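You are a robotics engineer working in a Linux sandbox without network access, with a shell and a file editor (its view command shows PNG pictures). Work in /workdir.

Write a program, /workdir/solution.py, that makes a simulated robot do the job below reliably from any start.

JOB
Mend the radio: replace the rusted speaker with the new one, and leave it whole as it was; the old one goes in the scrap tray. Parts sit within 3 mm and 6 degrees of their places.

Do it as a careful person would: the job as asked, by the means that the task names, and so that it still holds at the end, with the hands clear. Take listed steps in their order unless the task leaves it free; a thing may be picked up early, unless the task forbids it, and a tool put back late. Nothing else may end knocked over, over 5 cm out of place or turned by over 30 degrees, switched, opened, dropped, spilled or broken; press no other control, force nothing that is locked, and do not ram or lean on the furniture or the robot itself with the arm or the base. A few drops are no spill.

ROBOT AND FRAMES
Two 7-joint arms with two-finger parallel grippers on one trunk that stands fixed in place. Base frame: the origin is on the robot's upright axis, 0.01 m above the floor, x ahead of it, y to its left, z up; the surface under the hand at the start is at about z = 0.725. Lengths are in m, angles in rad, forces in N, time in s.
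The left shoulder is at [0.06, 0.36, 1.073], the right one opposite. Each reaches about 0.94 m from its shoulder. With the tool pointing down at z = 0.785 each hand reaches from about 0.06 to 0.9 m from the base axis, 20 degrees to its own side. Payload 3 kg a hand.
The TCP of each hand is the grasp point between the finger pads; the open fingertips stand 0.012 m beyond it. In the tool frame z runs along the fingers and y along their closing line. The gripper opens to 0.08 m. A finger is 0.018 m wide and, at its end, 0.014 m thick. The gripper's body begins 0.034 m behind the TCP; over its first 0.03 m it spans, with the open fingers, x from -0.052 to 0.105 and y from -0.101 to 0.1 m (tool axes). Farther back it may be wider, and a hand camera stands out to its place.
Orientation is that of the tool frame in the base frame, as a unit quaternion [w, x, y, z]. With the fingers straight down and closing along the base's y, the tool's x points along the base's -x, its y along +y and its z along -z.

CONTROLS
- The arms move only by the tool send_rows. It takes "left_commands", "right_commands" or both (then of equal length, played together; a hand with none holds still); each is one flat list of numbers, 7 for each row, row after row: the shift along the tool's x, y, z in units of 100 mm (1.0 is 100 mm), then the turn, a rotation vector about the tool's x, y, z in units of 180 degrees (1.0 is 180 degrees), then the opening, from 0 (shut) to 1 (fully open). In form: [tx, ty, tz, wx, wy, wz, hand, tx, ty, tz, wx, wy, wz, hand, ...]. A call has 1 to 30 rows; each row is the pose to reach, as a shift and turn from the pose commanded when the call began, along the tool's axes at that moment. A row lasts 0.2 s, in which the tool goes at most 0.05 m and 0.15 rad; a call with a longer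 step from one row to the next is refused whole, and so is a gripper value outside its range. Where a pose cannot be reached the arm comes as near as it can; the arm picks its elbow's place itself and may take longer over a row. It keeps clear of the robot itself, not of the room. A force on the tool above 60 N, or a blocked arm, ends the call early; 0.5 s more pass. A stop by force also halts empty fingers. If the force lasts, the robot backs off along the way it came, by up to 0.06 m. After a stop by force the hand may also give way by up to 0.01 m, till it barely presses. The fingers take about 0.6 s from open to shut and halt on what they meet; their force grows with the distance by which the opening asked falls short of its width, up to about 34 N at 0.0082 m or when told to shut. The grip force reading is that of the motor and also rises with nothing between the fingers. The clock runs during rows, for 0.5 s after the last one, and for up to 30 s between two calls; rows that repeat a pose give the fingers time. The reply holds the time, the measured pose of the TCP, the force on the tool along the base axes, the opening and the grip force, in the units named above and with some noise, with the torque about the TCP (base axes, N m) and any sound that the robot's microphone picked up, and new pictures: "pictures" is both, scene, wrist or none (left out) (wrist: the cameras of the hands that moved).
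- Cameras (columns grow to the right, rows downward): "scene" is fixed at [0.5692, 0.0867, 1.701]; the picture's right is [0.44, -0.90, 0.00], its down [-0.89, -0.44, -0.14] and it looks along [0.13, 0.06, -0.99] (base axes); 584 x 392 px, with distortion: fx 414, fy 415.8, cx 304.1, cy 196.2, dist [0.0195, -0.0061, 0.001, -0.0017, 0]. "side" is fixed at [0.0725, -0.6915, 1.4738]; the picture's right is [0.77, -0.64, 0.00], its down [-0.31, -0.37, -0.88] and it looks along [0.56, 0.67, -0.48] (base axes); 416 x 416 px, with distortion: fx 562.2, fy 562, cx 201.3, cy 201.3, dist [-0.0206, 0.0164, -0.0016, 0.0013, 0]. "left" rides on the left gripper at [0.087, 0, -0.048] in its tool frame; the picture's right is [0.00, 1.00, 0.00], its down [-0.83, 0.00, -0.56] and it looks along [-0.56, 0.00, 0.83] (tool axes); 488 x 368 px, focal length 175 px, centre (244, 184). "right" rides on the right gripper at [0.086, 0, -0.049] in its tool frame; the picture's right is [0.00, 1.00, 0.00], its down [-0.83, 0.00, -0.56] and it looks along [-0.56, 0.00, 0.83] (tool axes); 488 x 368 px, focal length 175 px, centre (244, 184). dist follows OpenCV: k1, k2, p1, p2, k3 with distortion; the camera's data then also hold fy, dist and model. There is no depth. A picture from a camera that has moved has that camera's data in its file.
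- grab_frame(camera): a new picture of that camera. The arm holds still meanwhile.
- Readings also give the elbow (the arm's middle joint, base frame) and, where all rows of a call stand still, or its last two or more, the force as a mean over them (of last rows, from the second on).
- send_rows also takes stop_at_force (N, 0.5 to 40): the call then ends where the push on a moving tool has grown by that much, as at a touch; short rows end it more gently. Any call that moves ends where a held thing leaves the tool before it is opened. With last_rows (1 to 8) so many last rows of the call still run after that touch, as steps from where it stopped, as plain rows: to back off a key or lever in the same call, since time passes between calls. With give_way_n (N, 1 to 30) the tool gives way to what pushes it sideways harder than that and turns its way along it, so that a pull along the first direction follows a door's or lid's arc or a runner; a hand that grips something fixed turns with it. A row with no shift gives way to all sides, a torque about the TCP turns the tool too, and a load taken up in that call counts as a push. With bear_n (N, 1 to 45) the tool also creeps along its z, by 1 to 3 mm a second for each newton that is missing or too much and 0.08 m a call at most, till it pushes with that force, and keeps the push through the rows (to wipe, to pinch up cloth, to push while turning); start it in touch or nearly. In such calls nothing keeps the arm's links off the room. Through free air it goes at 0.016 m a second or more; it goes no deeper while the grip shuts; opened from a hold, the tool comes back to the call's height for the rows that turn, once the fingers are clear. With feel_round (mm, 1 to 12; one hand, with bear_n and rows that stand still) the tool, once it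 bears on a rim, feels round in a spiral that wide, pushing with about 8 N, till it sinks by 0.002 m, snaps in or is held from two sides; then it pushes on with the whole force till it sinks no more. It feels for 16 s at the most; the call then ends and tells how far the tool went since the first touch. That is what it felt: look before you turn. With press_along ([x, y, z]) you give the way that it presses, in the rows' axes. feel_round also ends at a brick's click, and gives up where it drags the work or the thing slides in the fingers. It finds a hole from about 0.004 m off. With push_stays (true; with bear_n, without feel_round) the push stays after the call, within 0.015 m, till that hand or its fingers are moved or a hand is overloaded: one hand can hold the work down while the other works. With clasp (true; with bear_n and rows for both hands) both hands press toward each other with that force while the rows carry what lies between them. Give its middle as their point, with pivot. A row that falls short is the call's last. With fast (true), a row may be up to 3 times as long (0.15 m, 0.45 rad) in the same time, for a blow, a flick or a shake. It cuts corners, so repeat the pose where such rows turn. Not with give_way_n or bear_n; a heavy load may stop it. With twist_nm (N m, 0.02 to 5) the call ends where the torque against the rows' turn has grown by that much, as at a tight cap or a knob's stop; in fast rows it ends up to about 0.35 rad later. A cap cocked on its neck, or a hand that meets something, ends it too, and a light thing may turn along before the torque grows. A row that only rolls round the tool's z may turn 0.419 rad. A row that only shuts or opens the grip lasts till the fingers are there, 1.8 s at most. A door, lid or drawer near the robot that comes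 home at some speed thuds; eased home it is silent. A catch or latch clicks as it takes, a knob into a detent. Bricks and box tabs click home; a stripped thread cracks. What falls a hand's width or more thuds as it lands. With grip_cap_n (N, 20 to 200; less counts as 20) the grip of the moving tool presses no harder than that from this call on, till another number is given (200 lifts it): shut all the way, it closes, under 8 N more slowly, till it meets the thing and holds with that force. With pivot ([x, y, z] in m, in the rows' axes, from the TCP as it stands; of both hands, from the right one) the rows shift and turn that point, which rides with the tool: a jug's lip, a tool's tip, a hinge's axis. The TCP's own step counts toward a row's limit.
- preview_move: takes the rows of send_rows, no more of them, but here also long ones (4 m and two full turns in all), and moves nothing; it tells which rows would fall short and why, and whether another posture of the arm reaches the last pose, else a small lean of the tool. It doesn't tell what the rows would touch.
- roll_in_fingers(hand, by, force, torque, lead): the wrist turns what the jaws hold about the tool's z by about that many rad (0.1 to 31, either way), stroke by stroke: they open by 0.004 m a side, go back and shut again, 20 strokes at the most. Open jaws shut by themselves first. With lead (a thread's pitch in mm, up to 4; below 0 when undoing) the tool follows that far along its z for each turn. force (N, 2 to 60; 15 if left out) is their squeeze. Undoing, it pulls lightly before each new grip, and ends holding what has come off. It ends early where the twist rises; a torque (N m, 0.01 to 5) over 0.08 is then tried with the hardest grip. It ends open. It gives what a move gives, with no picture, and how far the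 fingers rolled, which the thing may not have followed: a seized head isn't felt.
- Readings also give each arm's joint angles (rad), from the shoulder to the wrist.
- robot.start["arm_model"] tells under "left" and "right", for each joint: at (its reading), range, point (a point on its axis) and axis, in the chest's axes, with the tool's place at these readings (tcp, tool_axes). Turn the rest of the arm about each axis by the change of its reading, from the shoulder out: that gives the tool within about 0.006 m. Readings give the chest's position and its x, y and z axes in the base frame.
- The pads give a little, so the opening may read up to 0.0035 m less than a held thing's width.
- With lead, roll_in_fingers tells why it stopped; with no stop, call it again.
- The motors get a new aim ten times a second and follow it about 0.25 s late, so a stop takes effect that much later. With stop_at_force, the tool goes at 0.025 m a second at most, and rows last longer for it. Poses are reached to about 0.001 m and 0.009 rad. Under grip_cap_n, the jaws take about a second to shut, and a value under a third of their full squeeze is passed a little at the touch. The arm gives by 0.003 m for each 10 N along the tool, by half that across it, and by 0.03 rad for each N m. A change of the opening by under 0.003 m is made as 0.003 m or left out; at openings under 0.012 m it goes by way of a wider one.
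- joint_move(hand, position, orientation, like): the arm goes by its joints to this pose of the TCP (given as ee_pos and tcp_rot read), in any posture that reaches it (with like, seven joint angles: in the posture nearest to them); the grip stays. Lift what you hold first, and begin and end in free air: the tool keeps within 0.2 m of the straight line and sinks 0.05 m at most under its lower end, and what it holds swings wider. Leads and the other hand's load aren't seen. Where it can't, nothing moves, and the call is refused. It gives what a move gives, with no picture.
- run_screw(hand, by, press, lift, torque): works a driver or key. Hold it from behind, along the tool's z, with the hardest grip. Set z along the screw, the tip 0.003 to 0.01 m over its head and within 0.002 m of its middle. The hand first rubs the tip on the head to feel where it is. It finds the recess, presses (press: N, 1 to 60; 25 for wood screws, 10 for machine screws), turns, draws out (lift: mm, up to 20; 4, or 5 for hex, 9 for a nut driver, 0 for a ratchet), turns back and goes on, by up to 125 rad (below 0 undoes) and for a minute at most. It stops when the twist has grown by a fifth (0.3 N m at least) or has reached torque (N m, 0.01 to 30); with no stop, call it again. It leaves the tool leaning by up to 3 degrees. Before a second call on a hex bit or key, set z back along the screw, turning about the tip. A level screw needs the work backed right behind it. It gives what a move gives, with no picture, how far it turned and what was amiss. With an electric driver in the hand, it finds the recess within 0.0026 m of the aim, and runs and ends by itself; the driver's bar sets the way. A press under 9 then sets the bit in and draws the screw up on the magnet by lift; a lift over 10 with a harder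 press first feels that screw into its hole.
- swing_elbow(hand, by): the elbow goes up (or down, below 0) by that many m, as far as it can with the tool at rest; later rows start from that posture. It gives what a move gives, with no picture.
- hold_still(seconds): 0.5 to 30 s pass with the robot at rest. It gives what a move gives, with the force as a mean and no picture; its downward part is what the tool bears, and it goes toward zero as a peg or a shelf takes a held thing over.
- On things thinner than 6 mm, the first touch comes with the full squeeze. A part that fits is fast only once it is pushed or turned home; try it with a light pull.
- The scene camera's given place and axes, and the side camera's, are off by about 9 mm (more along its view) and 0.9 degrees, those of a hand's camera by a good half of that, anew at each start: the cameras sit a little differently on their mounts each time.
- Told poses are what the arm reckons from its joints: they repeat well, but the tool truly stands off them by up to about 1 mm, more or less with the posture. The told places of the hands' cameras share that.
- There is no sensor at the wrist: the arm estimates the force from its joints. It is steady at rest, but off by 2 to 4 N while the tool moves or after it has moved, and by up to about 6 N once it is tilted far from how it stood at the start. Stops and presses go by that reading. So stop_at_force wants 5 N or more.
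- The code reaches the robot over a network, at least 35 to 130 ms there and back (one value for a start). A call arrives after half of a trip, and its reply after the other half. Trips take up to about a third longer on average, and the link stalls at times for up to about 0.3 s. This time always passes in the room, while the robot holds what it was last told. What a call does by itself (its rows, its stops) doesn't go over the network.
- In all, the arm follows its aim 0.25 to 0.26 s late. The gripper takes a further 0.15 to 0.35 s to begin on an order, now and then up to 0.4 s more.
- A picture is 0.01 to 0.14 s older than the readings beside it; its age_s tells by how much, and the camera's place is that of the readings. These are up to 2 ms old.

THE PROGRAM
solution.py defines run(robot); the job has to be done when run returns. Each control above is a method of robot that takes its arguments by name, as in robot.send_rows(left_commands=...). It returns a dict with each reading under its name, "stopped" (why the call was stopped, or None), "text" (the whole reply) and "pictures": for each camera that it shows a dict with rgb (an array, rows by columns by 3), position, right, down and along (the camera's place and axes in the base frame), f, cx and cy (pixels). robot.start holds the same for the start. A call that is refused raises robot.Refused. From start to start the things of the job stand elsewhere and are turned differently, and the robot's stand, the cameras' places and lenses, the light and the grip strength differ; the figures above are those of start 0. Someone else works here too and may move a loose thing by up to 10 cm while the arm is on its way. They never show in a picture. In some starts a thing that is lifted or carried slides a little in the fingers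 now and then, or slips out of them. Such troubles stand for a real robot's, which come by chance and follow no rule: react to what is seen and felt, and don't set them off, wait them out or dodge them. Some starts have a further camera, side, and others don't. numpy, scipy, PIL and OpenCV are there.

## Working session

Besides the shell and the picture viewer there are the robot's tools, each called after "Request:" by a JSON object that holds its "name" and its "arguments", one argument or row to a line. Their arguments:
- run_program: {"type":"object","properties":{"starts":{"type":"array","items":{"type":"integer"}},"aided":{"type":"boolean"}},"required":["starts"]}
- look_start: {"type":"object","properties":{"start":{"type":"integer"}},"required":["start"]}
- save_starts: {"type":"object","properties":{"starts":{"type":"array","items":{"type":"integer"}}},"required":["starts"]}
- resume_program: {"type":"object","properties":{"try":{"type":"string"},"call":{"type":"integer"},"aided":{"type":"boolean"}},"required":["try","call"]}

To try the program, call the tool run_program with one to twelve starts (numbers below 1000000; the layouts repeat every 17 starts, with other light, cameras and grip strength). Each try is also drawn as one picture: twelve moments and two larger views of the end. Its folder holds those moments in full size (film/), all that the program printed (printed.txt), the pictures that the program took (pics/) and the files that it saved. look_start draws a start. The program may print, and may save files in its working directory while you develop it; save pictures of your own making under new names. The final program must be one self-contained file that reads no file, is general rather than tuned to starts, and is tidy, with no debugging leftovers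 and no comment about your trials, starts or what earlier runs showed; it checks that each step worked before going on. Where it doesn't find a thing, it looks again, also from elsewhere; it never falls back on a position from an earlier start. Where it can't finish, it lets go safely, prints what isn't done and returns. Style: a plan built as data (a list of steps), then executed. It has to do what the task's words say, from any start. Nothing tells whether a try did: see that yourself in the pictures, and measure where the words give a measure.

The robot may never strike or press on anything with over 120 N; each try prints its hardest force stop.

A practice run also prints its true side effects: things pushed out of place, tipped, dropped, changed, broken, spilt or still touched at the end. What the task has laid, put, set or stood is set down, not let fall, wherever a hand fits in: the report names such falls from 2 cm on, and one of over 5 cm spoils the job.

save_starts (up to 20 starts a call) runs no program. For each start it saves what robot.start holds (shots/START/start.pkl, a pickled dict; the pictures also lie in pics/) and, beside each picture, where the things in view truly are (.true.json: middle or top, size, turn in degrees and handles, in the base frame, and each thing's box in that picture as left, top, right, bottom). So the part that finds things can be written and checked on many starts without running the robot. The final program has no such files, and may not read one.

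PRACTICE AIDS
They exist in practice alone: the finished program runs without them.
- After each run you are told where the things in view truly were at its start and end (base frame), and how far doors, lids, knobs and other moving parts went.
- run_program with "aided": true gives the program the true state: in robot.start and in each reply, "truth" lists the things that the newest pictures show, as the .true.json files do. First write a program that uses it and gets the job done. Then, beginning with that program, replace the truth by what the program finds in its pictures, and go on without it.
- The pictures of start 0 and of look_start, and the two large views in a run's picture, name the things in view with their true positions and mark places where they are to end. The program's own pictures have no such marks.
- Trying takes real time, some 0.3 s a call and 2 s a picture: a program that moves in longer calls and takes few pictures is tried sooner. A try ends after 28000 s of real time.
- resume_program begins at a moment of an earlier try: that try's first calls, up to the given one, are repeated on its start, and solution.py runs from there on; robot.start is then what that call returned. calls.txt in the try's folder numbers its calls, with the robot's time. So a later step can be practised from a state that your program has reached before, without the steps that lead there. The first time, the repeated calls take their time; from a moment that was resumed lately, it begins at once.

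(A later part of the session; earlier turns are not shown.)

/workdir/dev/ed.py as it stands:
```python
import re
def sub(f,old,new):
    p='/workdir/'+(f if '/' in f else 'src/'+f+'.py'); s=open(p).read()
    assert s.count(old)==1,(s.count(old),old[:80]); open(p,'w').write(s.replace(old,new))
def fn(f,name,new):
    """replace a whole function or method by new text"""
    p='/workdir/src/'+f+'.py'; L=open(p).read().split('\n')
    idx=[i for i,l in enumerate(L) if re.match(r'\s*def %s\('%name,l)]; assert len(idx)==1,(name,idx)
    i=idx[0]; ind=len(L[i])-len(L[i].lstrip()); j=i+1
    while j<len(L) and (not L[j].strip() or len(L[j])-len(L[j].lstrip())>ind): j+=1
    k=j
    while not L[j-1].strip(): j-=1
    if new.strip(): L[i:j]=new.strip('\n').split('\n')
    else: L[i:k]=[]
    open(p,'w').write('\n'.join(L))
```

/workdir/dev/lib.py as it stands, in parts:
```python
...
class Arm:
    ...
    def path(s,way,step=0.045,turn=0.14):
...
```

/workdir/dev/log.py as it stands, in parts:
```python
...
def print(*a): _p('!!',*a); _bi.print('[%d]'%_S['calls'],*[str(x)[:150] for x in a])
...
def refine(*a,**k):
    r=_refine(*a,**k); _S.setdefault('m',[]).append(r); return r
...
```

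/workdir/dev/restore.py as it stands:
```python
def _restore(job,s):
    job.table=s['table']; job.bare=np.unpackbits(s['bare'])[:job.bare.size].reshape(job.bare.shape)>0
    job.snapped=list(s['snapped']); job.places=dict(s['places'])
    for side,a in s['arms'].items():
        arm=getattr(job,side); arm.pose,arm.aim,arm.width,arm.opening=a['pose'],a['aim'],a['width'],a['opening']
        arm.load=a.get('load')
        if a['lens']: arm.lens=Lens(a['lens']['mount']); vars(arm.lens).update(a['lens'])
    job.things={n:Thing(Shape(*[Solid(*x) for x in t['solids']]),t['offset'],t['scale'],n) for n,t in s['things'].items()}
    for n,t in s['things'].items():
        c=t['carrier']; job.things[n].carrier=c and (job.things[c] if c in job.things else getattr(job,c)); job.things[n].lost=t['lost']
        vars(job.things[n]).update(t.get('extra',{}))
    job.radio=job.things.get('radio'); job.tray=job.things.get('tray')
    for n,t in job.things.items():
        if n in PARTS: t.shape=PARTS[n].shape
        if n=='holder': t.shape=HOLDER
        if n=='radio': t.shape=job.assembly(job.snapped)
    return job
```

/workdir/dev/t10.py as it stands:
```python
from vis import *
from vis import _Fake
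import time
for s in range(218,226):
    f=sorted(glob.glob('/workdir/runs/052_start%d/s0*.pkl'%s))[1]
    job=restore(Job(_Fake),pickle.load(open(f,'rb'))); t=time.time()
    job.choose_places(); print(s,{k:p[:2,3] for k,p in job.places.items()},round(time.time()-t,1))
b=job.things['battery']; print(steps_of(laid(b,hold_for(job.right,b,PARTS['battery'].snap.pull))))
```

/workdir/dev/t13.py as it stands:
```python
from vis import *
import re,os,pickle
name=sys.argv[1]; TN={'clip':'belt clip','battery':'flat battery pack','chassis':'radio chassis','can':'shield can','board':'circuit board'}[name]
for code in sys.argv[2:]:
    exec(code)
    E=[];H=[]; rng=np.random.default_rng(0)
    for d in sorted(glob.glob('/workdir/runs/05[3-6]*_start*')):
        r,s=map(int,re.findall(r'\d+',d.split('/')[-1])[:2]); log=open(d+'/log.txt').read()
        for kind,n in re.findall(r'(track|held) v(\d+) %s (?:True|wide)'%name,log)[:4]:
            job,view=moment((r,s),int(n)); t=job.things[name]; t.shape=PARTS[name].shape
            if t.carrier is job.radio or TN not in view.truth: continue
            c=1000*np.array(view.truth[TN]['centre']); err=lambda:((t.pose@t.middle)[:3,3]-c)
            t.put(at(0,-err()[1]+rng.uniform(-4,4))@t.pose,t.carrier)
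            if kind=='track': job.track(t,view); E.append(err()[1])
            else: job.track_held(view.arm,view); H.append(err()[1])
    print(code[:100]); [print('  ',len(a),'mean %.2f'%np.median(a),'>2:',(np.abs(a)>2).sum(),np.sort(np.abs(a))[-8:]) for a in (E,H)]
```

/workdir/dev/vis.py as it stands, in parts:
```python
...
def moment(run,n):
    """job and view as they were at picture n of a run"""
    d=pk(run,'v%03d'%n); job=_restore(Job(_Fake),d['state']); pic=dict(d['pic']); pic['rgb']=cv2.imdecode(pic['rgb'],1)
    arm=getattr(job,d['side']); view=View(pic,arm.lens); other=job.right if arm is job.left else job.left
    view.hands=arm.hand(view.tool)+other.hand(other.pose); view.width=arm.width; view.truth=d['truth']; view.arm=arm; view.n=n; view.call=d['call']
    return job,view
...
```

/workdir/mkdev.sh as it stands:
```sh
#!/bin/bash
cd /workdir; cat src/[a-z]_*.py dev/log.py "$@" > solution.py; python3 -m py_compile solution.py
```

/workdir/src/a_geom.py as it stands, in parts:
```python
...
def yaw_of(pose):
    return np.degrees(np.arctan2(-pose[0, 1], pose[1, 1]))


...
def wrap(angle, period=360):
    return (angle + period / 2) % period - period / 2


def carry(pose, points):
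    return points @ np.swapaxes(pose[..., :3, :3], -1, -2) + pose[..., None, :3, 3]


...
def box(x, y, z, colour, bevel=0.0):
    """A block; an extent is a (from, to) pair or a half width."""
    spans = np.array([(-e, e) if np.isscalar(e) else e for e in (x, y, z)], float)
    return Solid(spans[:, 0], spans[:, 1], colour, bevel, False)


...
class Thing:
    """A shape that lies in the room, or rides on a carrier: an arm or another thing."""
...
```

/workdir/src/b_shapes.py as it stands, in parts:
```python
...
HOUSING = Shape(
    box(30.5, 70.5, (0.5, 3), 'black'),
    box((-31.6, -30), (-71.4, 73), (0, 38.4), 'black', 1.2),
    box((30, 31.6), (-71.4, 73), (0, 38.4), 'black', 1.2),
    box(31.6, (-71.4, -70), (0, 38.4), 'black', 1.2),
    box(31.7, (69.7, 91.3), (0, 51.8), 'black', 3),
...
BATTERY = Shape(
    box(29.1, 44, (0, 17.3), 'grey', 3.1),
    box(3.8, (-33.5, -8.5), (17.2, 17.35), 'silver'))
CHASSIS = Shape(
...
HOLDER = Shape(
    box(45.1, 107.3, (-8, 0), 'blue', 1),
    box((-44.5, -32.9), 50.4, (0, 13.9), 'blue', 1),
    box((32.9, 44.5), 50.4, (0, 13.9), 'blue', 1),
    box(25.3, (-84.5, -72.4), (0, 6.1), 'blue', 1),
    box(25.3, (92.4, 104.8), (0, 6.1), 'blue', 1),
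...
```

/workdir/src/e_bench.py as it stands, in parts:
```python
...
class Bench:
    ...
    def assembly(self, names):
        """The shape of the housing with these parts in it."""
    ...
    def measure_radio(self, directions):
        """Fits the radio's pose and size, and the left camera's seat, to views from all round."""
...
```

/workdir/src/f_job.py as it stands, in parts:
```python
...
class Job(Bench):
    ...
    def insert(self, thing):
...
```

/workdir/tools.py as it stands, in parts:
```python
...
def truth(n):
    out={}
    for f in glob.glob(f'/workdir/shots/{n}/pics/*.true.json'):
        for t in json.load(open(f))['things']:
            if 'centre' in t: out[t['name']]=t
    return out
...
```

View /workdir/tmp/a.png

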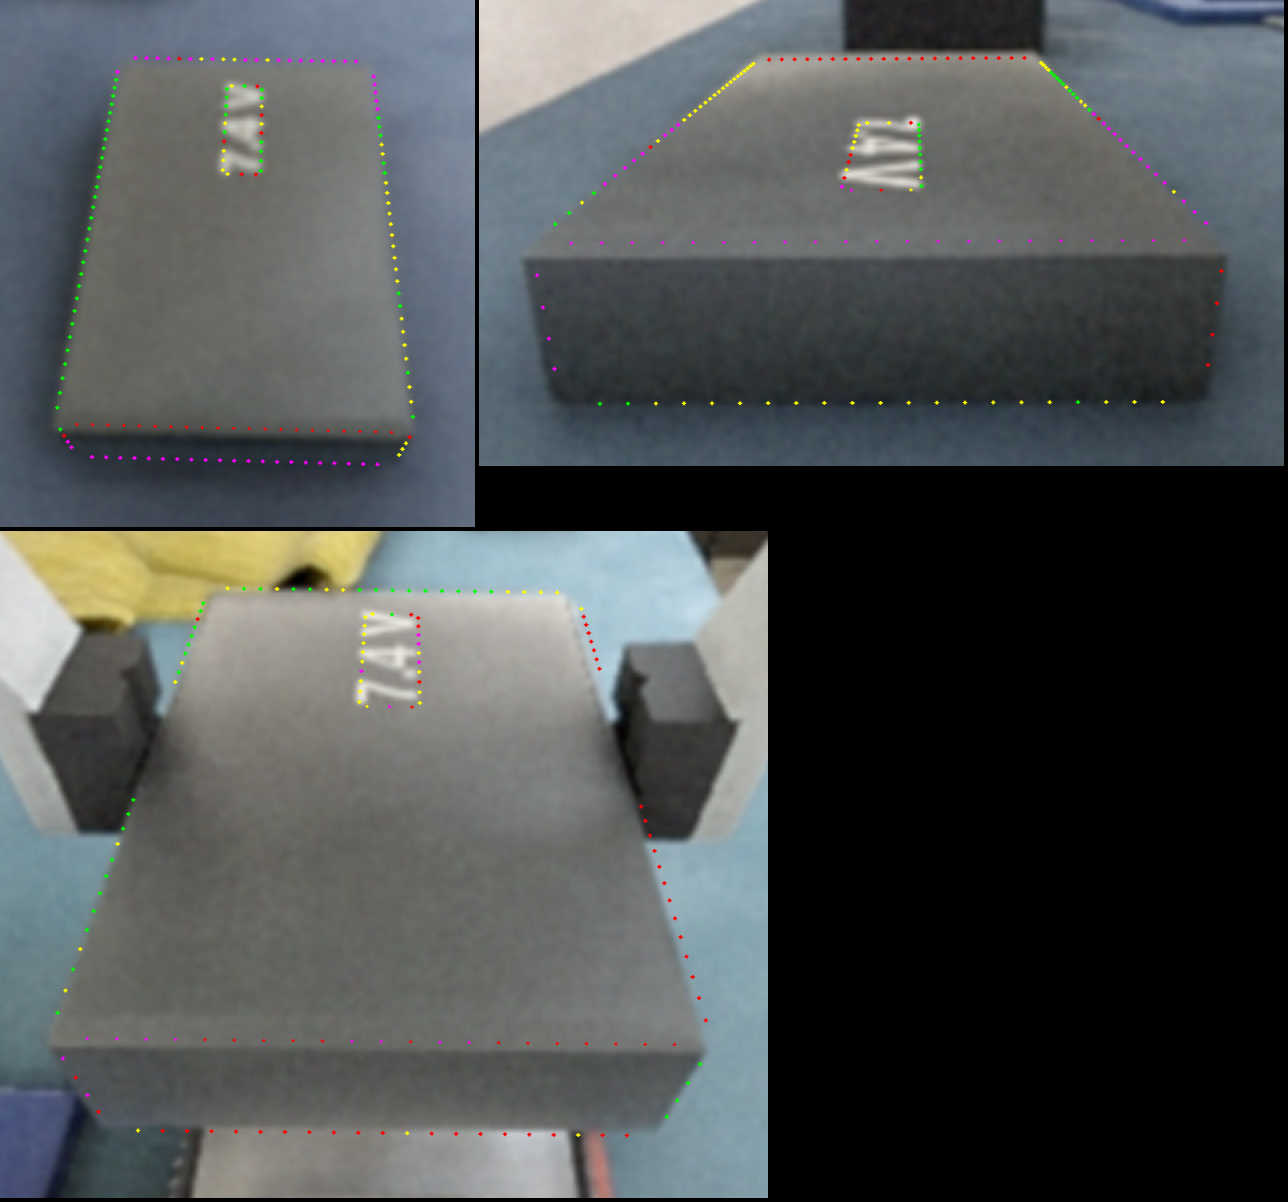

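```bash
cd /workdir/dev; sed -i "s/if kind=='track': job.track(t,view); E.append(err()\[1\])/if kind=='track': job.track(t,view); (E if view.arm is job.left else G).append(err()[1])/; s/E=\[\];H=\[\]/E=[];H=[];G=[0]/; s/for a in (E,H)/for a in (E,G,H)/" t13.py
B='PARTS["battery"]=PARTS["battery"]._replace(shape=Shape(%s,box(3.8,(-33.5,-8.5),(17.2,17.35),"silver")))'
python3 t13.py battery pass "$(printf "$B" 'box(29.1,44,(1.8,15.5),"grey"),box(27.3,42.2,(0,17.3),"grey")')" "$(printf "$B" 'box(29,44,(1.8,15.6),"grey",0.5),box(27.6,42.6,(0,17.3),"grey",1)')"  "$(printf "$B" 'box(28.5,43.8,(1.5,16),"grey",0.5)')" | cut -c1-60,100-170
```

```text
pass
   38 mean 0.42 >2: 8 [2.24 2.27 2.29 2.3  3.76 4.91 5.75 6.
   33 mean 0.49 >2: 18 [ 4.14  4.33  4.73  4.76  4.77  4.84 
   30 mean -0.43 >2: 4 [1.52 1.61 1.77 1.78 2.26 2.53 2.72 2
PARTS["battery"]=PARTS["battery"]._replace(shape=Shape(box(2,
   38 mean -0.28 >2: 2 [1.02 1.07 1.33 1.7  1.91 1.98 2.44 7
   33 mean 0.42 >2: 1 [1.25 1.44 1.53 1.55 1.61 1.66 1.85 4.
   30 mean -0.97 >2: 3 [1.42 1.47 1.53 1.84 1.9  2.24 2.51 2
PARTS["battery"]=PARTS["battery"]._replace(shape=Shape(box(2.
   38 mean -0.14 >2: 4 [1.17 1.56 1.73 1.82 2.09 2.41 5.84 6
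   33 mean 0.00 >2: 1 [0.91 1.04 1.17 1.35 1.41 1.41 1.99 3.
   30 mean -0.63 >2: 2 [1.27 1.35 1.4  1.43 1.55 1.89 2.03 2
PARTS["battery"]=PARTS["battery"]._replace(shape=Shape(box(2-
   38 mean 0.22 >2: 3 [1.25 1.43 1.49 1.52 1.55 2.2  2.4  6.
   33 mean -0.20 >2: 7 [ 1.26  2.01  4.74  6.44  7.    7.43 
   30 mean -0.27 >2: 0 [1.07 1.09 1.1  1.33 1.33 1.41 1.59 1
```

```bash
cd /workdir/dev; B='c=%s;b=%s;PARTS["battery"]=PARTS["battery"]._replace(shape=Shape(box(28.6,43.75,(c,17.2-c),"grey"),box(28.6-c+b/2,43.75-c+b/2,(0,17.2),"grey",b),box(3.8,(-33.5,-8.5),(17.1,17.25),"silver")))'
python3 t13.py battery "$(printf "$B" 1 0)" "$(printf "$B" 1.4 0)" "$(printf "$B" 1.8 0)" "$(printf "$B" 1.5 1)" | cut -c1-90 | sed 's/;PARTS.*//'
```

```text
c=1;b=0
   38 mean 0.22 >2: 4 [1.42 1.54 1.68 1.68 2.11 2.16 2.31 7.25]
   33 mean 0.19 >2: 3 [1.16 1.3  1.3  1.38 1.58 3.46 5.26 8.  ]
   30 mean -0.60 >2: 3 [1.53 1.53 1.56 1.74 1.88 2.07 2.42 2.8 ]
c=1.4;b=0
   38 mean 0.01 >2: 3 [1.32 1.32 1.38 1.69 1.89 2.23 2.24 7.02]
   33 mean -0.17 >2: 0 [0.87 0.9  0.95 1.06 1.14 1.26 1.31 1.43]
   30 mean -0.47 >2: 3 [1.36 1.42 1.43 1.72 1.94 2.48 2.65 3.  ]
c=1.8;b=0
   38 mean -0.04 >2: 3 [1.07 1.18 1.19 1.36 1.64 2.17 2.28 6.79]
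   33 mean -0.31 >2: 1 [0.98 1.09 1.2  1.24 1.4  1.48 1.56 3.79]
   30 mean -0.30 >2: 1 [1.07 1.11 1.14 1.21 1.63 1.66 1.7  2.22]
c=1.5;b=1
   38 mean -0.01 >2: 3 [1.24 1.26 1.27 1.38 1.7  2.22 2.26 6.96]
   33 mean 0.00 >2: 2 [0.85 0.86 0.91 1.13 1.13 1.43 2.67 3.26]
   30 mean -0.32 >2: 2 [1.19 1.25 1.46 1.53 1.79 1.85 2.16 2.55]
```

```bash
cd /workdir/dev; cat > t14.py <<'E'
from vis import *
import re
out=[]
for d in sorted(glob.glob('/workdir/runs/05[3-6]*_start*')):
    r,s=map(int,re.findall(r'\d+',d.split('/')[-1])[:2])
    job,_=moment((r,s),9); vs=[moment((r,s),n)[1] for n in (9,10,11)]
    for v in vs: v.lens=job.left.lens
    it=iter(vs); job.look_at=lambda *a:next(it); job.radio.shape=job.assembly(job.snapped)
    job.measure_radio([(0,0)]*3); tr=vs[2].truth['radio housing']; R=job.radio
    c=carry(R.frame,((HOUSING.low+HOUSING.high)/2)[None])[0]
    m=refine(vs[1],R,[Thing(HOLDER,R.pose,R.scale)]+vs[1].hands,R.pose,(1,1,0,0,0,1))
    out.append([*(c-1000*np.array(tr['centre']))[:2],R.scale/(tr['size'][0]/0.2494)*100,wrap(yaw_of(R.pose)-tr['yaw']-90),m.edges,m.colours])
a=np.array(out); print(a.mean(0),a.std(0),a.min(0))
E
python3 t14.py; cat t8.py | head -20; grep -h "lie v.*battery" ../runs/05*/log.txt ../runs/04*/log.txt /dev/null -H | sed 's/  */ /g' | cut -c8-130; cd ..; cat > tmp/e.py <<'E'
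import sys; sys.path.insert(0,'/workdir/dev')
from ed import *
sub('b_shapes',"""    box(29.1, 44, (0, 17.3), 'grey', 3.1),
    box(3.8, (-33.5, -8.5), (17.2, 17.35), 'silver'))""","""    box(28.6, 43.75, (1.7, 15.5), 'grey'),
    box(26.9, 42.05, (0, 17.2), 'grey'),
    box(3.8, (-33.5, -8.5), (17.1, 17.25), 'silver'))""")
E
python3 tmp/e.py; cd dev; python3 t14.py
```

```text
[  0.43   0.59 100.15  -0.16   0.84   0.85] [0.45 0.76 0.29 0.3  0.04 0.02] [-0.35 -0.61 99.61 -0.72  0.73  0.81]
from t6 import *
# run:start:lastview:name  -> search again offline
for a in sys.argv[1:]:
    r,s,n,name=a.split(':'); run=(int(r),int(s)); n=int(n); name=next(k for k in TN if k.startswith(name))
    job,_=moment(run,n); views=[moment(run,k)[1] for k in (n-2,n-1,n)]; thing=job.things[name]
    if name!='radio': job.radio.sightings=[]; job.track(job.radio,views[1])
    v=views[1]; near=v.eye+180*v.camera[:3,2]; LI.clear(); ok=Search(job,thing,views).best_lie(near) is not None
    if not LI: print(a,'no places'); continue
    b=max(LI,key=lambda l:l.credit); t=true_of(v,name)
    print(a,ok,'alt %.2f'%max(l.credit for l in LI if l.pose[2,2]*b.pose[2,2]<0),'c%.2f e%.2f g%.2f'%b[:3],'t%.0f'%tilt_of(b.pose),t and ('d%.1f'%norm((b.pose@thing.middle)[:3,3]-np.array(t['centre'])*1000),t['tilt']))
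    tr=job.whole(thing).moved_to(b.pose); save('/workdir/tmp/a.png',pack([overlay(v,[(inv(v.camera)@tr.frame,outline(tr,v.eye,job.others(thing)+v.hands))],4,pad=25) for v in views],1900))
/054_start228/log.txt: 126 lie v30 battery True c0.55 e0.83 g0.32 tilt 11 at [ 0. -23. 53.] alt c0.51 t169 TRUE d[-0.4 0.2 
/054_start228/log.txt: 143 lie v34 battery True c0.80 e0.81 g0.56 tilt 0 at [-47. 206. 8.] alt c0.73 t179 TRUE d[-0.1 -0.4 
/055_start234/log.txt: 137 lie v30 battery True c0.89 e0.91 g0.56 tilt 27 at [ 10. -121. 28.] alt c0.82 t153 TRUE d[ 0.2 -0
/055_start234/log.txt: 150 lie v33 battery True c0.86 e0.90 g0.53 tilt 27 at [ 10. -117. 27.] alt c0.78 t153 TRUE d[-0.5 -0
/055_start234/log.txt: 170 lie v39 battery True c0.74 e0.87 g0.46 tilt 6 at [119. 39. 21.] alt c0.69 t174 TRUE d[ 0.1 -0.9 
/055_start234/log.txt: 189 lie v43 battery True c0.86 e0.87 g0.53 tilt 0 at [-55. 451. 8.] alt c0.77 t180 TRUE d[ 0.2 -1.3 
/049_start208/log.txt: 371 lie v69 battery True c0.81 e0.87 g0.52 tilt 0 at [ -29. -145. 8.] alt c0.76 t180 TRUE d[-0.5 -0.
[  0.35   0.59 100.24  -0.11   0.84   0.86] [0.45 0.76 0.3  0.3  0.04 0.02] [-0.4  -0.63 99.68 -0.69  0.71  0.81]
```

```bash
cd /workdir/dev; python3 t8.py 54:228:30:bat 54:228:34:bat 55:234:30:bat 55:234:33:bat 55:234:39:bat 55:234:43:bat 49:208:69:bat; cat > t11.py <<'E'
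from vis import *
import time
for r,s,n in ((54,228,31),(55,234,31),(55,234,40)):
    job,_=moment((r,s),n); t=job.things['battery']; print(t.shape is BATTERY,len(t.shape.solids))
E
python3 t11.py; cat restore.py
```

```text
54:228:30:bat True alt 0.44 c0.49 e0.74 g0.33 t12 ('d0.6', 12)
54:228:34:bat True alt 0.79 c0.88 e0.80 g0.57 t0 ('d0.4', 0)
55:234:30:bat True alt 0.75 c0.83 e0.83 g0.52 t28 ('d0.9', 28)
55:234:33:bat True alt 0.76 c0.89 e0.84 g0.52 t27 ('d0.8', 27)
55:234:39:bat True alt 0.70 c0.76 e0.82 g0.45 t5 ('d1.3', 5)
55:234:43:bat True alt 0.78 c0.88 e0.82 g0.51 t0 ('d1.3', 0)
49:208:69:bat True alt 0.82 c0.88 e0.82 g0.54 t0 ('d0.8', 0)
True 3
True 3
True 3
def _restore(job,s):
    job.table=s['table']; job.bare=np.unpackbits(s['bare'])[:job.bare.size].reshape(job.bare.shape)>0
    job.snapped=list(s['snapped']); job.places=dict(s['places'])
    for side,a in s['arms'].items():
        arm=getattr(job,side); arm.pose,arm.aim,arm.width,arm.opening=a['pose'],a['aim'],a['width'],a['opening']
        arm.load=a.get('load')
        if a['lens']: arm.lens=Lens(a['lens']['mount']); vars(arm.lens).update(a['lens'])
    job.things={n:Thing(Shape(*[Solid(*x) for x in t['solids']]),t['offset'],t['scale'],n) for n,t in s['things'].items()}
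    for n,t in s['things'].items():
        c=t['carrier']; job.things[n].carrier=c and (job.things[c] if c in job.things else getattr(job,c)); job.things[n].lost=t['lost']
        vars(job.things[n]).update(t.get('extra',{}))
    job.radio=job.things.get('radio'); job.tray=job.things.get('tray')
    for n,t in job.things.items():
        if n in PARTS: t.shape=PARTS[n].shape
        if n=='holder': t.shape=HOLDER
        if n=='radio': t.shape=job.assembly(job.snapped)
    return job
```

```bash
cd /workdir; ./mkdev.sh; cd dev; python3 t10.py 2>&1 | tail -2; cd ..; rm -rf runs/00* runs/01* runs/02[0-8]*; du -sh runs
```

```text
225 {'radio': array([684.,  96.]), 'battery': array([620., -64.])} 0.3
[-0.   -0.42  6.45 -2.73  0.   -0.  ]
4.8G	runs
```

Request:
{"name": "run_program", "arguments": {
  "starts": [246,248,249,250,251,252,253,254],
  "aided": true
}}

```text
start 246: the program ran to its end; ended at 685 s after 423 calls; force stops 0; side effects: none; picture: runs/057_start246/film.png
truly, at the start (base frame, m): new speaker middle [0.626, -0.054, 0.75], turned -77.0 degrees; radio chassis middle [0.793, 0.159, 0.793], turned -97.0 degrees; flat battery pack middle [0.79, 0.135, 0.794], turned -97.0 degrees; belt clip middle [0.797, 0.195, 0.809], turned -97.0 degrees; scrap tray top [0.719, 0.39, 0.747], turned -97.0 degrees; scrap tray middle [0.719, 0.39, 0.754], turned -97.0 degrees; log book middle [0.562, -0.307, 0.752], turned -93.0 degrees
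truly, at the end (base frame, m): new speaker middle [0.79, 0.13, 0.761], turned -77.0 degrees; radio chassis middle [0.793, 0.16, 0.793], turned -97.0 degrees; flat battery pack middle [0.79, 0.136, 0.794], turned -97.0 degrees; belt clip middle [0.797, 0.195, 0.809], turned -96.0 degrees; rusted speaker middle [0.718, 0.389, 0.754], turned -90.0 degrees; scrap tray top [0.719, 0.39, 0.747], turned -97.0 degrees; yellow t-shirt middle [0.736, -0.457, 0.748], its own corners (two of the hem, then the upper outer ends) [[0.977, -0.205, 0.745], [0.92, -0.699, 0.745], [0.57, -0.807, 0.746], [0.916, -0.179, 0.746]], the middle of its top edge [0.858, -0.559, 0.749], 61% lying open; scrap tray middle [0.719, 0.39, 0.754], turned -97.0 degrees; log book middle [0.562, -0.307, 0.752], turned -93.0 degrees; radio housing middle [0.798, 0.213, 0.781], turned -97.0 degrees
[265] lower_into ring False touch at [ 0.49 -0.04  8.21 -0.12 -0.16  0.12]
[289] lower_into board False touch at [-0.07  0.37 33.11  0.46  0.06 -0.01]
[423] The radio is mended.
calls 423 pics 74 sim 685 real 517

start 248: the program ran to its end; ended at 781 s after 459 calls; force stops 0; side effects: none; picture: runs/057_start248/film.png
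truly, at the start (base frame, m): new speaker middle [0.637, 0.04, 0.731], turned -89.0 degrees; radio chassis middle [0.79, 0.221, 0.772], turned -93.0 degrees; flat battery pack middle [0.789, 0.198, 0.774], turned -93.0 degrees; belt clip middle [0.792, 0.254, 0.788], turned -93.0 degrees; scrap tray top [0.701, 0.446, 0.729], turned -93.0 degrees; scrap tray middle [0.701, 0.446, 0.737], turned -93.0 degrees; log book middle [0.592, -0.26, 0.735], turned -89.0 degrees; radio housing middle [0.791, 0.271, 0.761], turned -93.0 degrees
truly, at the end (base frame, m): new speaker middle [0.789, 0.194, 0.742], turned -89.0 degrees; radio chassis middle [0.79, 0.222, 0.772], turned -93.0 degrees; flat battery pack middle [0.789, 0.198, 0.774], turned -93.0 degrees; belt clip middle [0.792, 0.255, 0.788], turned -92.0 degrees; rusted speaker middle [0.699, 0.445, 0.736], turned -86.0 degrees; scrap tray top [0.701, 0.446, 0.729], turned -93.0 degrees; scrap tray middle [0.701, 0.446, 0.737], turned -93.0 degrees; yellow t-shirt middle [0.775, -0.398, 0.73], its own corners (two of the hem, then the upper outer ends) [[0.999, -0.13, 0.727], [0.975, -0.627, 0.727], [0.633, -0.759, 0.728], [0.936, -0.108, 0.728]], the middle of its top edge [0.904, -0.492, 0.731], 61% lying open; log book middle [0.592, -0.26, 0.735], turned -89.0 degrees; radio housing middle [0.792, 0.272, 0.761], turned -93.0 degrees; torch middle [0.773, -0.749, 0.774], turned -93.0 degrees; earpiece case middle [0.854, -0.743, 0.737], turned -93.0 degrees
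[55] radio to work place: the load slipped in the left hand
[90] radio to work place: the left hand fell short of its aim
[459] The radio is mended.
calls 459 pics 91 sim 781 real 601

start 249: the program ran to its end; ended at 772 s after 462 calls; force stops 0; side effects: none; picture: runs/057_start249/film.png
truly, at the start (base frame, m): new speaker middle [0.766, 0.021, 0.747], turned -94.0 degrees; radio chassis middle [0.788, 0.271, 0.789], turned -88.0 degrees; flat battery pack middle [0.789, 0.247, 0.791], turned -88.0 degrees; belt clip middle [0.787, 0.306, 0.806], turned -88.0 degrees; scrap tray top [0.681, 0.488, 0.744], turned -88.0 degrees; log book middle [0.629, -0.224, 0.75], turned -84.0 degrees; scrap tray middle [0.681, 0.488, 0.751], turned -88.0 degrees; radio housing middle [0.785, 0.324, 0.777], turned -88.0 degrees
truly, at the end (base frame, m): new speaker middle [0.79, 0.242, 0.758], turned -95.0 degrees; radio chassis middle [0.788, 0.272, 0.789], turned -88.0 degrees; flat battery pack middle [0.789, 0.247, 0.791], turned -88.0 degrees; belt clip middle [0.787, 0.307, 0.806], turned -88.0 degrees; rusted speaker middle [0.679, 0.487, 0.751], turned -80.0 degrees; scrap tray top [0.681, 0.488, 0.744], turned -88.0 degrees; scrap tray middle [0.681, 0.488, 0.751], turned -88.0 degrees; radio housing middle [0.785, 0.325, 0.777], turned -88.0 degrees; log book middle [0.629, -0.224, 0.75], turned -84.0 degrees; yellow t-shirt middle [0.823, -0.347, 0.745], its own corners (two of the hem, then the upper outer ends) [[1.025, -0.061, 0.742], [1.041, -0.559, 0.742], [0.711, -0.718, 0.742], [0.961, -0.045, 0.742]], the middle of its top edge [0.96, -0.43, 0.746], 61% lying open; torch middle [0.85, -0.697, 0.79], turned -88.0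 degrees; earpiece case middle [0.93, -0.685, 0.751], turned -88.0 degrees
[93] take out clip: the load slipped in the left hand
[332] put in chassis: the load slipped in the left hand
[462] The radio is mended.
calls 462 pics 88 sim 772 real 617

start 250: the program ran to its end; ended at 761 s after 443 calls; force stops 0; side effects: none; picture: runs/057_start250/film.png
truly, at the start (base frame, m): new speaker middle [0.651, 0.037, 0.742], turned -125.0 degrees; radio chassis middle [0.79, 0.207, 0.787], turned -92.0 degrees; flat battery pack middle [0.789, 0.181, 0.789], turned -92.0 degrees; belt clip middle [0.791, 0.245, 0.805], turned -92.0 degrees; scrap tray top [0.698, 0.431, 0.739], turned -92.0 degrees; scrap tray middle [0.698, 0.431, 0.746], turned -92.0 degrees; log book middle [0.599, -0.277, 0.744], turned -88.0 degrees; radio housing middle [0.791, 0.263, 0.775], turned -92.0 degrees
truly, at the end (base frame, m): new speaker middle [0.79, 0.176, 0.754], turned -123.0 degrees; radio chassis middle [0.79, 0.208, 0.787], turned -92.0 degrees; flat battery pack middle [0.789, 0.182, 0.789], turned -93.0 degrees; belt clip middle [0.792, 0.245, 0.805], turned -92.0 degrees; rusted speaker middle [0.695, 0.43, 0.746], turned -91.0 degrees; scrap tray top [0.698, 0.431, 0.739], turned -92.0 degrees; scrap tray middle [0.698, 0.431, 0.746], turned -92.0 degrees; yellow t-shirt middle [0.784, -0.412, 0.74], its own corners (two of the hem, then the upper outer ends) [[1.004, -0.14, 0.737], [0.988, -0.638, 0.737], [0.648, -0.775, 0.738], [0.941, -0.12, 0.738]], the middle of its top edge [0.915, -0.504, 0.741], 61% lying open; log book middle [0.599, -0.277, 0.744], turned -88.0 degrees; radio housing middle [0.791, 0.264, 0.775], turned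 -92.0 degrees; torch middle [0.788, -0.763, 0.784], turned -92.0 degrees; earpiece case middle [0.868, -0.756, 0.747], turned -92.0 degrees
[443] The radio is mended.
calls 443 pics 75 sim 761 real 559

start 251: the program ran to its end; ended at 711 s after 434 calls; force stops 0; side effects: none; picture: runs/057_start251/film.png
truly, at the start (base frame, m): new speaker middle [0.861, -0.05, 0.738], turned -109.0 degrees; radio chassis middle [0.822, 0.173, 0.782], turned -96.0 degrees; flat battery pack middle [0.819, 0.147, 0.784], turned -96.0 degrees; belt clip middle [0.826, 0.209, 0.8], turned -96.0 degrees; scrap tray top [0.746, 0.402, 0.735], turned -96.0 degrees; scrap tray middle [0.746, 0.402, 0.742], turned -96.0 degrees; log book middle [0.595, -0.296, 0.74], turned -92.0 degrees
truly, at the end (base frame, m): new speaker middle [0.819, 0.142, 0.749], turned -112.0 degrees; radio chassis middle [0.823, 0.173, 0.782], turned -96.0 degrees; flat battery pack middle [0.82, 0.148, 0.784], turned -96.0 degrees; belt clip middle [0.827, 0.21, 0.8], turned -96.0 degrees; rusted speaker middle [0.745, 0.399, 0.742], turned -90.0 degrees; scrap tray top [0.748, 0.402, 0.735], turned -96.0 degrees; scrap tray middle [0.748, 0.402, 0.742], turned -96.0 degrees; yellow t-shirt middle [0.77, -0.444, 0.735], its own corners (two of the hem, then the upper outer ends) [[1.01, -0.19, 0.732], [0.956, -0.685, 0.732], [0.606, -0.796, 0.734], [0.948, -0.165, 0.734]], the middle of its top edge [0.893, -0.546, 0.737], 61% lying open; log book middle [0.595, -0.296, 0.74], turned -92.0 degrees; radio housing middle [0.827, 0.229, 0.77], turned -96.0 degrees
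[434] The radio is mended.
calls 434 pics 75 sim 710 real 525

start 252: the program ran to its end; ended at 728 s after 432 calls; force stops 0; side effects: none; picture: runs/057_start252/film.png
truly, at the start (base frame, m): new speaker middle [0.641, 0.07, 0.75], turned -82.0 degrees; radio chassis middle [0.786, 0.219, 0.795], turned -92.0 degrees; flat battery pack middle [0.785, 0.193, 0.797], turned -92.0 degrees; belt clip middle [0.788, 0.256, 0.813], turned -92.0 degrees; scrap tray top [0.695, 0.443, 0.747], turned -92.0 degrees; scrap tray middle [0.695, 0.443, 0.755], turned -92.0 degrees; log book middle [0.593, -0.264, 0.752], turned -88.0 degrees
truly, at the end (base frame, m): new speaker middle [0.785, 0.188, 0.762], turned -83.0 degrees; radio chassis middle [0.787, 0.219, 0.795], turned -92.0 degrees; flat battery pack middle [0.786, 0.194, 0.797], turned -92.0 degrees; belt clip middle [0.788, 0.257, 0.813], turned -93.0 degrees; rusted speaker middle [0.695, 0.44, 0.754], turned -90.0 degrees; scrap tray top [0.695, 0.443, 0.747], turned -92.0 degrees; scrap tray middle [0.695, 0.443, 0.755], turned -92.0 degrees; yellow t-shirt middle [0.777, -0.4, 0.748], its own corners (two of the hem, then the upper outer ends) [[0.999, -0.13, 0.745], [0.979, -0.627, 0.745], [0.639, -0.762, 0.746], [0.936, -0.109, 0.746]], the middle of its top edge [0.907, -0.493, 0.749], 61% lying open; log book middle [0.593, -0.264, 0.752], turned -88.0 degrees; radio housing middle [0.788, 0.275, 0.783], turned -92.0 degrees; torch middle [0.779, -0.752, 0.786], turned -92.0 degrees; earpiece case middle [0.859, -0.745, 0.755], turned -92.0 degrees
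[258] still v49 ring False e0.00 c0.39 TRUE d[ 26.6 -57.6   0.5] yaw+0.0 tilt 0
[432] The radio is mended.
calls 432 pics 78 sim 728 real 546

start 253: the program ran to its end; ended at 768 s after 479 calls; force stops 0; side effects: none; picture: runs/057_start253/film.png
truly, at the start (base frame, m): new speaker middle [0.735, -0.078, 0.741], turned -118.0 degrees; radio chassis middle [0.815, 0.149, 0.781], turned -96.0 degrees; flat battery pack middle [0.813, 0.126, 0.783], turned -96.0 degrees; belt clip middle [0.819, 0.183, 0.797], turned -96.0 degrees; scrap tray top [0.739, 0.379, 0.738], turned -96.0 degrees; scrap tray middle [0.739, 0.379, 0.745], turned -96.0 degrees; log book middle [0.589, -0.319, 0.743], turned -92.0 degrees
truly, at the end (base frame, m): new speaker middle [0.813, 0.12, 0.751], turned -125.0 degrees; radio chassis middle [0.816, 0.15, 0.781], turned -96.0 degrees; flat battery pack middle [0.813, 0.127, 0.783], turned -96.0 degrees; belt clip middle [0.819, 0.183, 0.797], turned -96.0 degrees; rusted speaker middle [0.74, 0.376, 0.744], turned -90.0 degrees; scrap tray top [0.739, 0.379, 0.738], turned -96.0 degrees; yellow t-shirt middle [0.764, -0.468, 0.739], its own corners (two of the hem, then the upper outer ends) [[1.003, -0.213, 0.736], [0.95, -0.708, 0.736], [0.601, -0.82, 0.737], [0.942, -0.188, 0.737]], the middle of its top edge [0.888, -0.569, 0.74], 61% lying open; scrap tray middle [0.739, 0.379, 0.745], turned -96.0 degrees; log book middle [0.589, -0.319, 0.743], turned -92.0 degrees; radio housing middle [0.82, 0.2, 0.77], turned -96.0 degrees; torch middle [0.742, -0.818, 0.783], turned -96.0 degrees; earpiece case middle [0.823, -0.817, 0.746], turned -96.0 degrees
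[109] take out clip: the clip clings to a finger
[286] put in ring: the ring clings to a finger
[307] lower_into ring False touch at [ 0.51 -0.31  8.89  0.11  0.21  0.06]
[355] lower_into can False touch at [-0.4   0.23  6.5   0.11  0.21  0.05]
[479] The radio is mended.
calls 479 pics 81 sim 768 real 578

start 254: the program ran to its end; ended at 809 s after 471 calls; force stops 0; side effects: none; picture: runs/057_start254/film.png
truly, at the start (base frame, m): new speaker middle [0.709, 0.02, 0.74], turned -65.0 degrees; radio chassis middle [0.774, 0.253, 0.784], turned -89.0 degrees; flat battery pack middle [0.774, 0.228, 0.786], turned -89.0 degrees; belt clip middle [0.774, 0.29, 0.801], turned -89.0 degrees; scrap tray top [0.671, 0.472, 0.737], turned -89.0 degrees; log book middle [0.605, -0.239, 0.741], turned -85.0 degrees; scrap tray middle [0.671, 0.472, 0.745], turned -89.0 degrees; radio housing middle [0.772, 0.308, 0.772], turned -89.0 degrees
truly, at the end (base frame, m): new speaker middle [0.775, 0.222, 0.751], turned -64.0 degrees; radio chassis middle [0.774, 0.254, 0.784], turned -89.0 degrees; flat battery pack middle [0.774, 0.229, 0.786], turned -90.0 degrees; belt clip middle [0.773, 0.291, 0.801], turned -89.0 degrees; rusted speaker middle [0.669, 0.469, 0.744], turned -90.0 degrees; scrap tray top [0.673, 0.472, 0.737], turned -89.0 degrees; scrap tray middle [0.673, 0.472, 0.745], turned -89.0 degrees; radio housing middle [0.772, 0.309, 0.772], turned -89.0 degrees; yellow t-shirt middle [0.796, -0.365, 0.738], its own corners (two of the hem, then the upper outer ends) [[1.004, -0.084, 0.735], [1.01, -0.582, 0.735], [0.676, -0.734, 0.736], [0.94, -0.066, 0.736]], the middle of its top edge [0.931, -0.451, 0.739],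 61% lying open; log book middle [0.605, -0.239, 0.741], turned -85.0 degrees; torch middle [0.816, -0.716, 0.78], turned -89.0 degrees; earpiece case middle [0.896, -0.705, 0.744], turned -89.0 degrees
[179] take out board: the load slipped in the left hand
[280] still v55 board False e0.09 c0.10 TRUE d[  2.3 -98.6   0.7] yaw+0.1 tilt 0
[313] lower_into board False touch at [ 0.54 -0.3   2.78 -0.09  0.18 -0.03]
[471] The radio is mended.
calls 471 pics 88 sim 809 real 605
```

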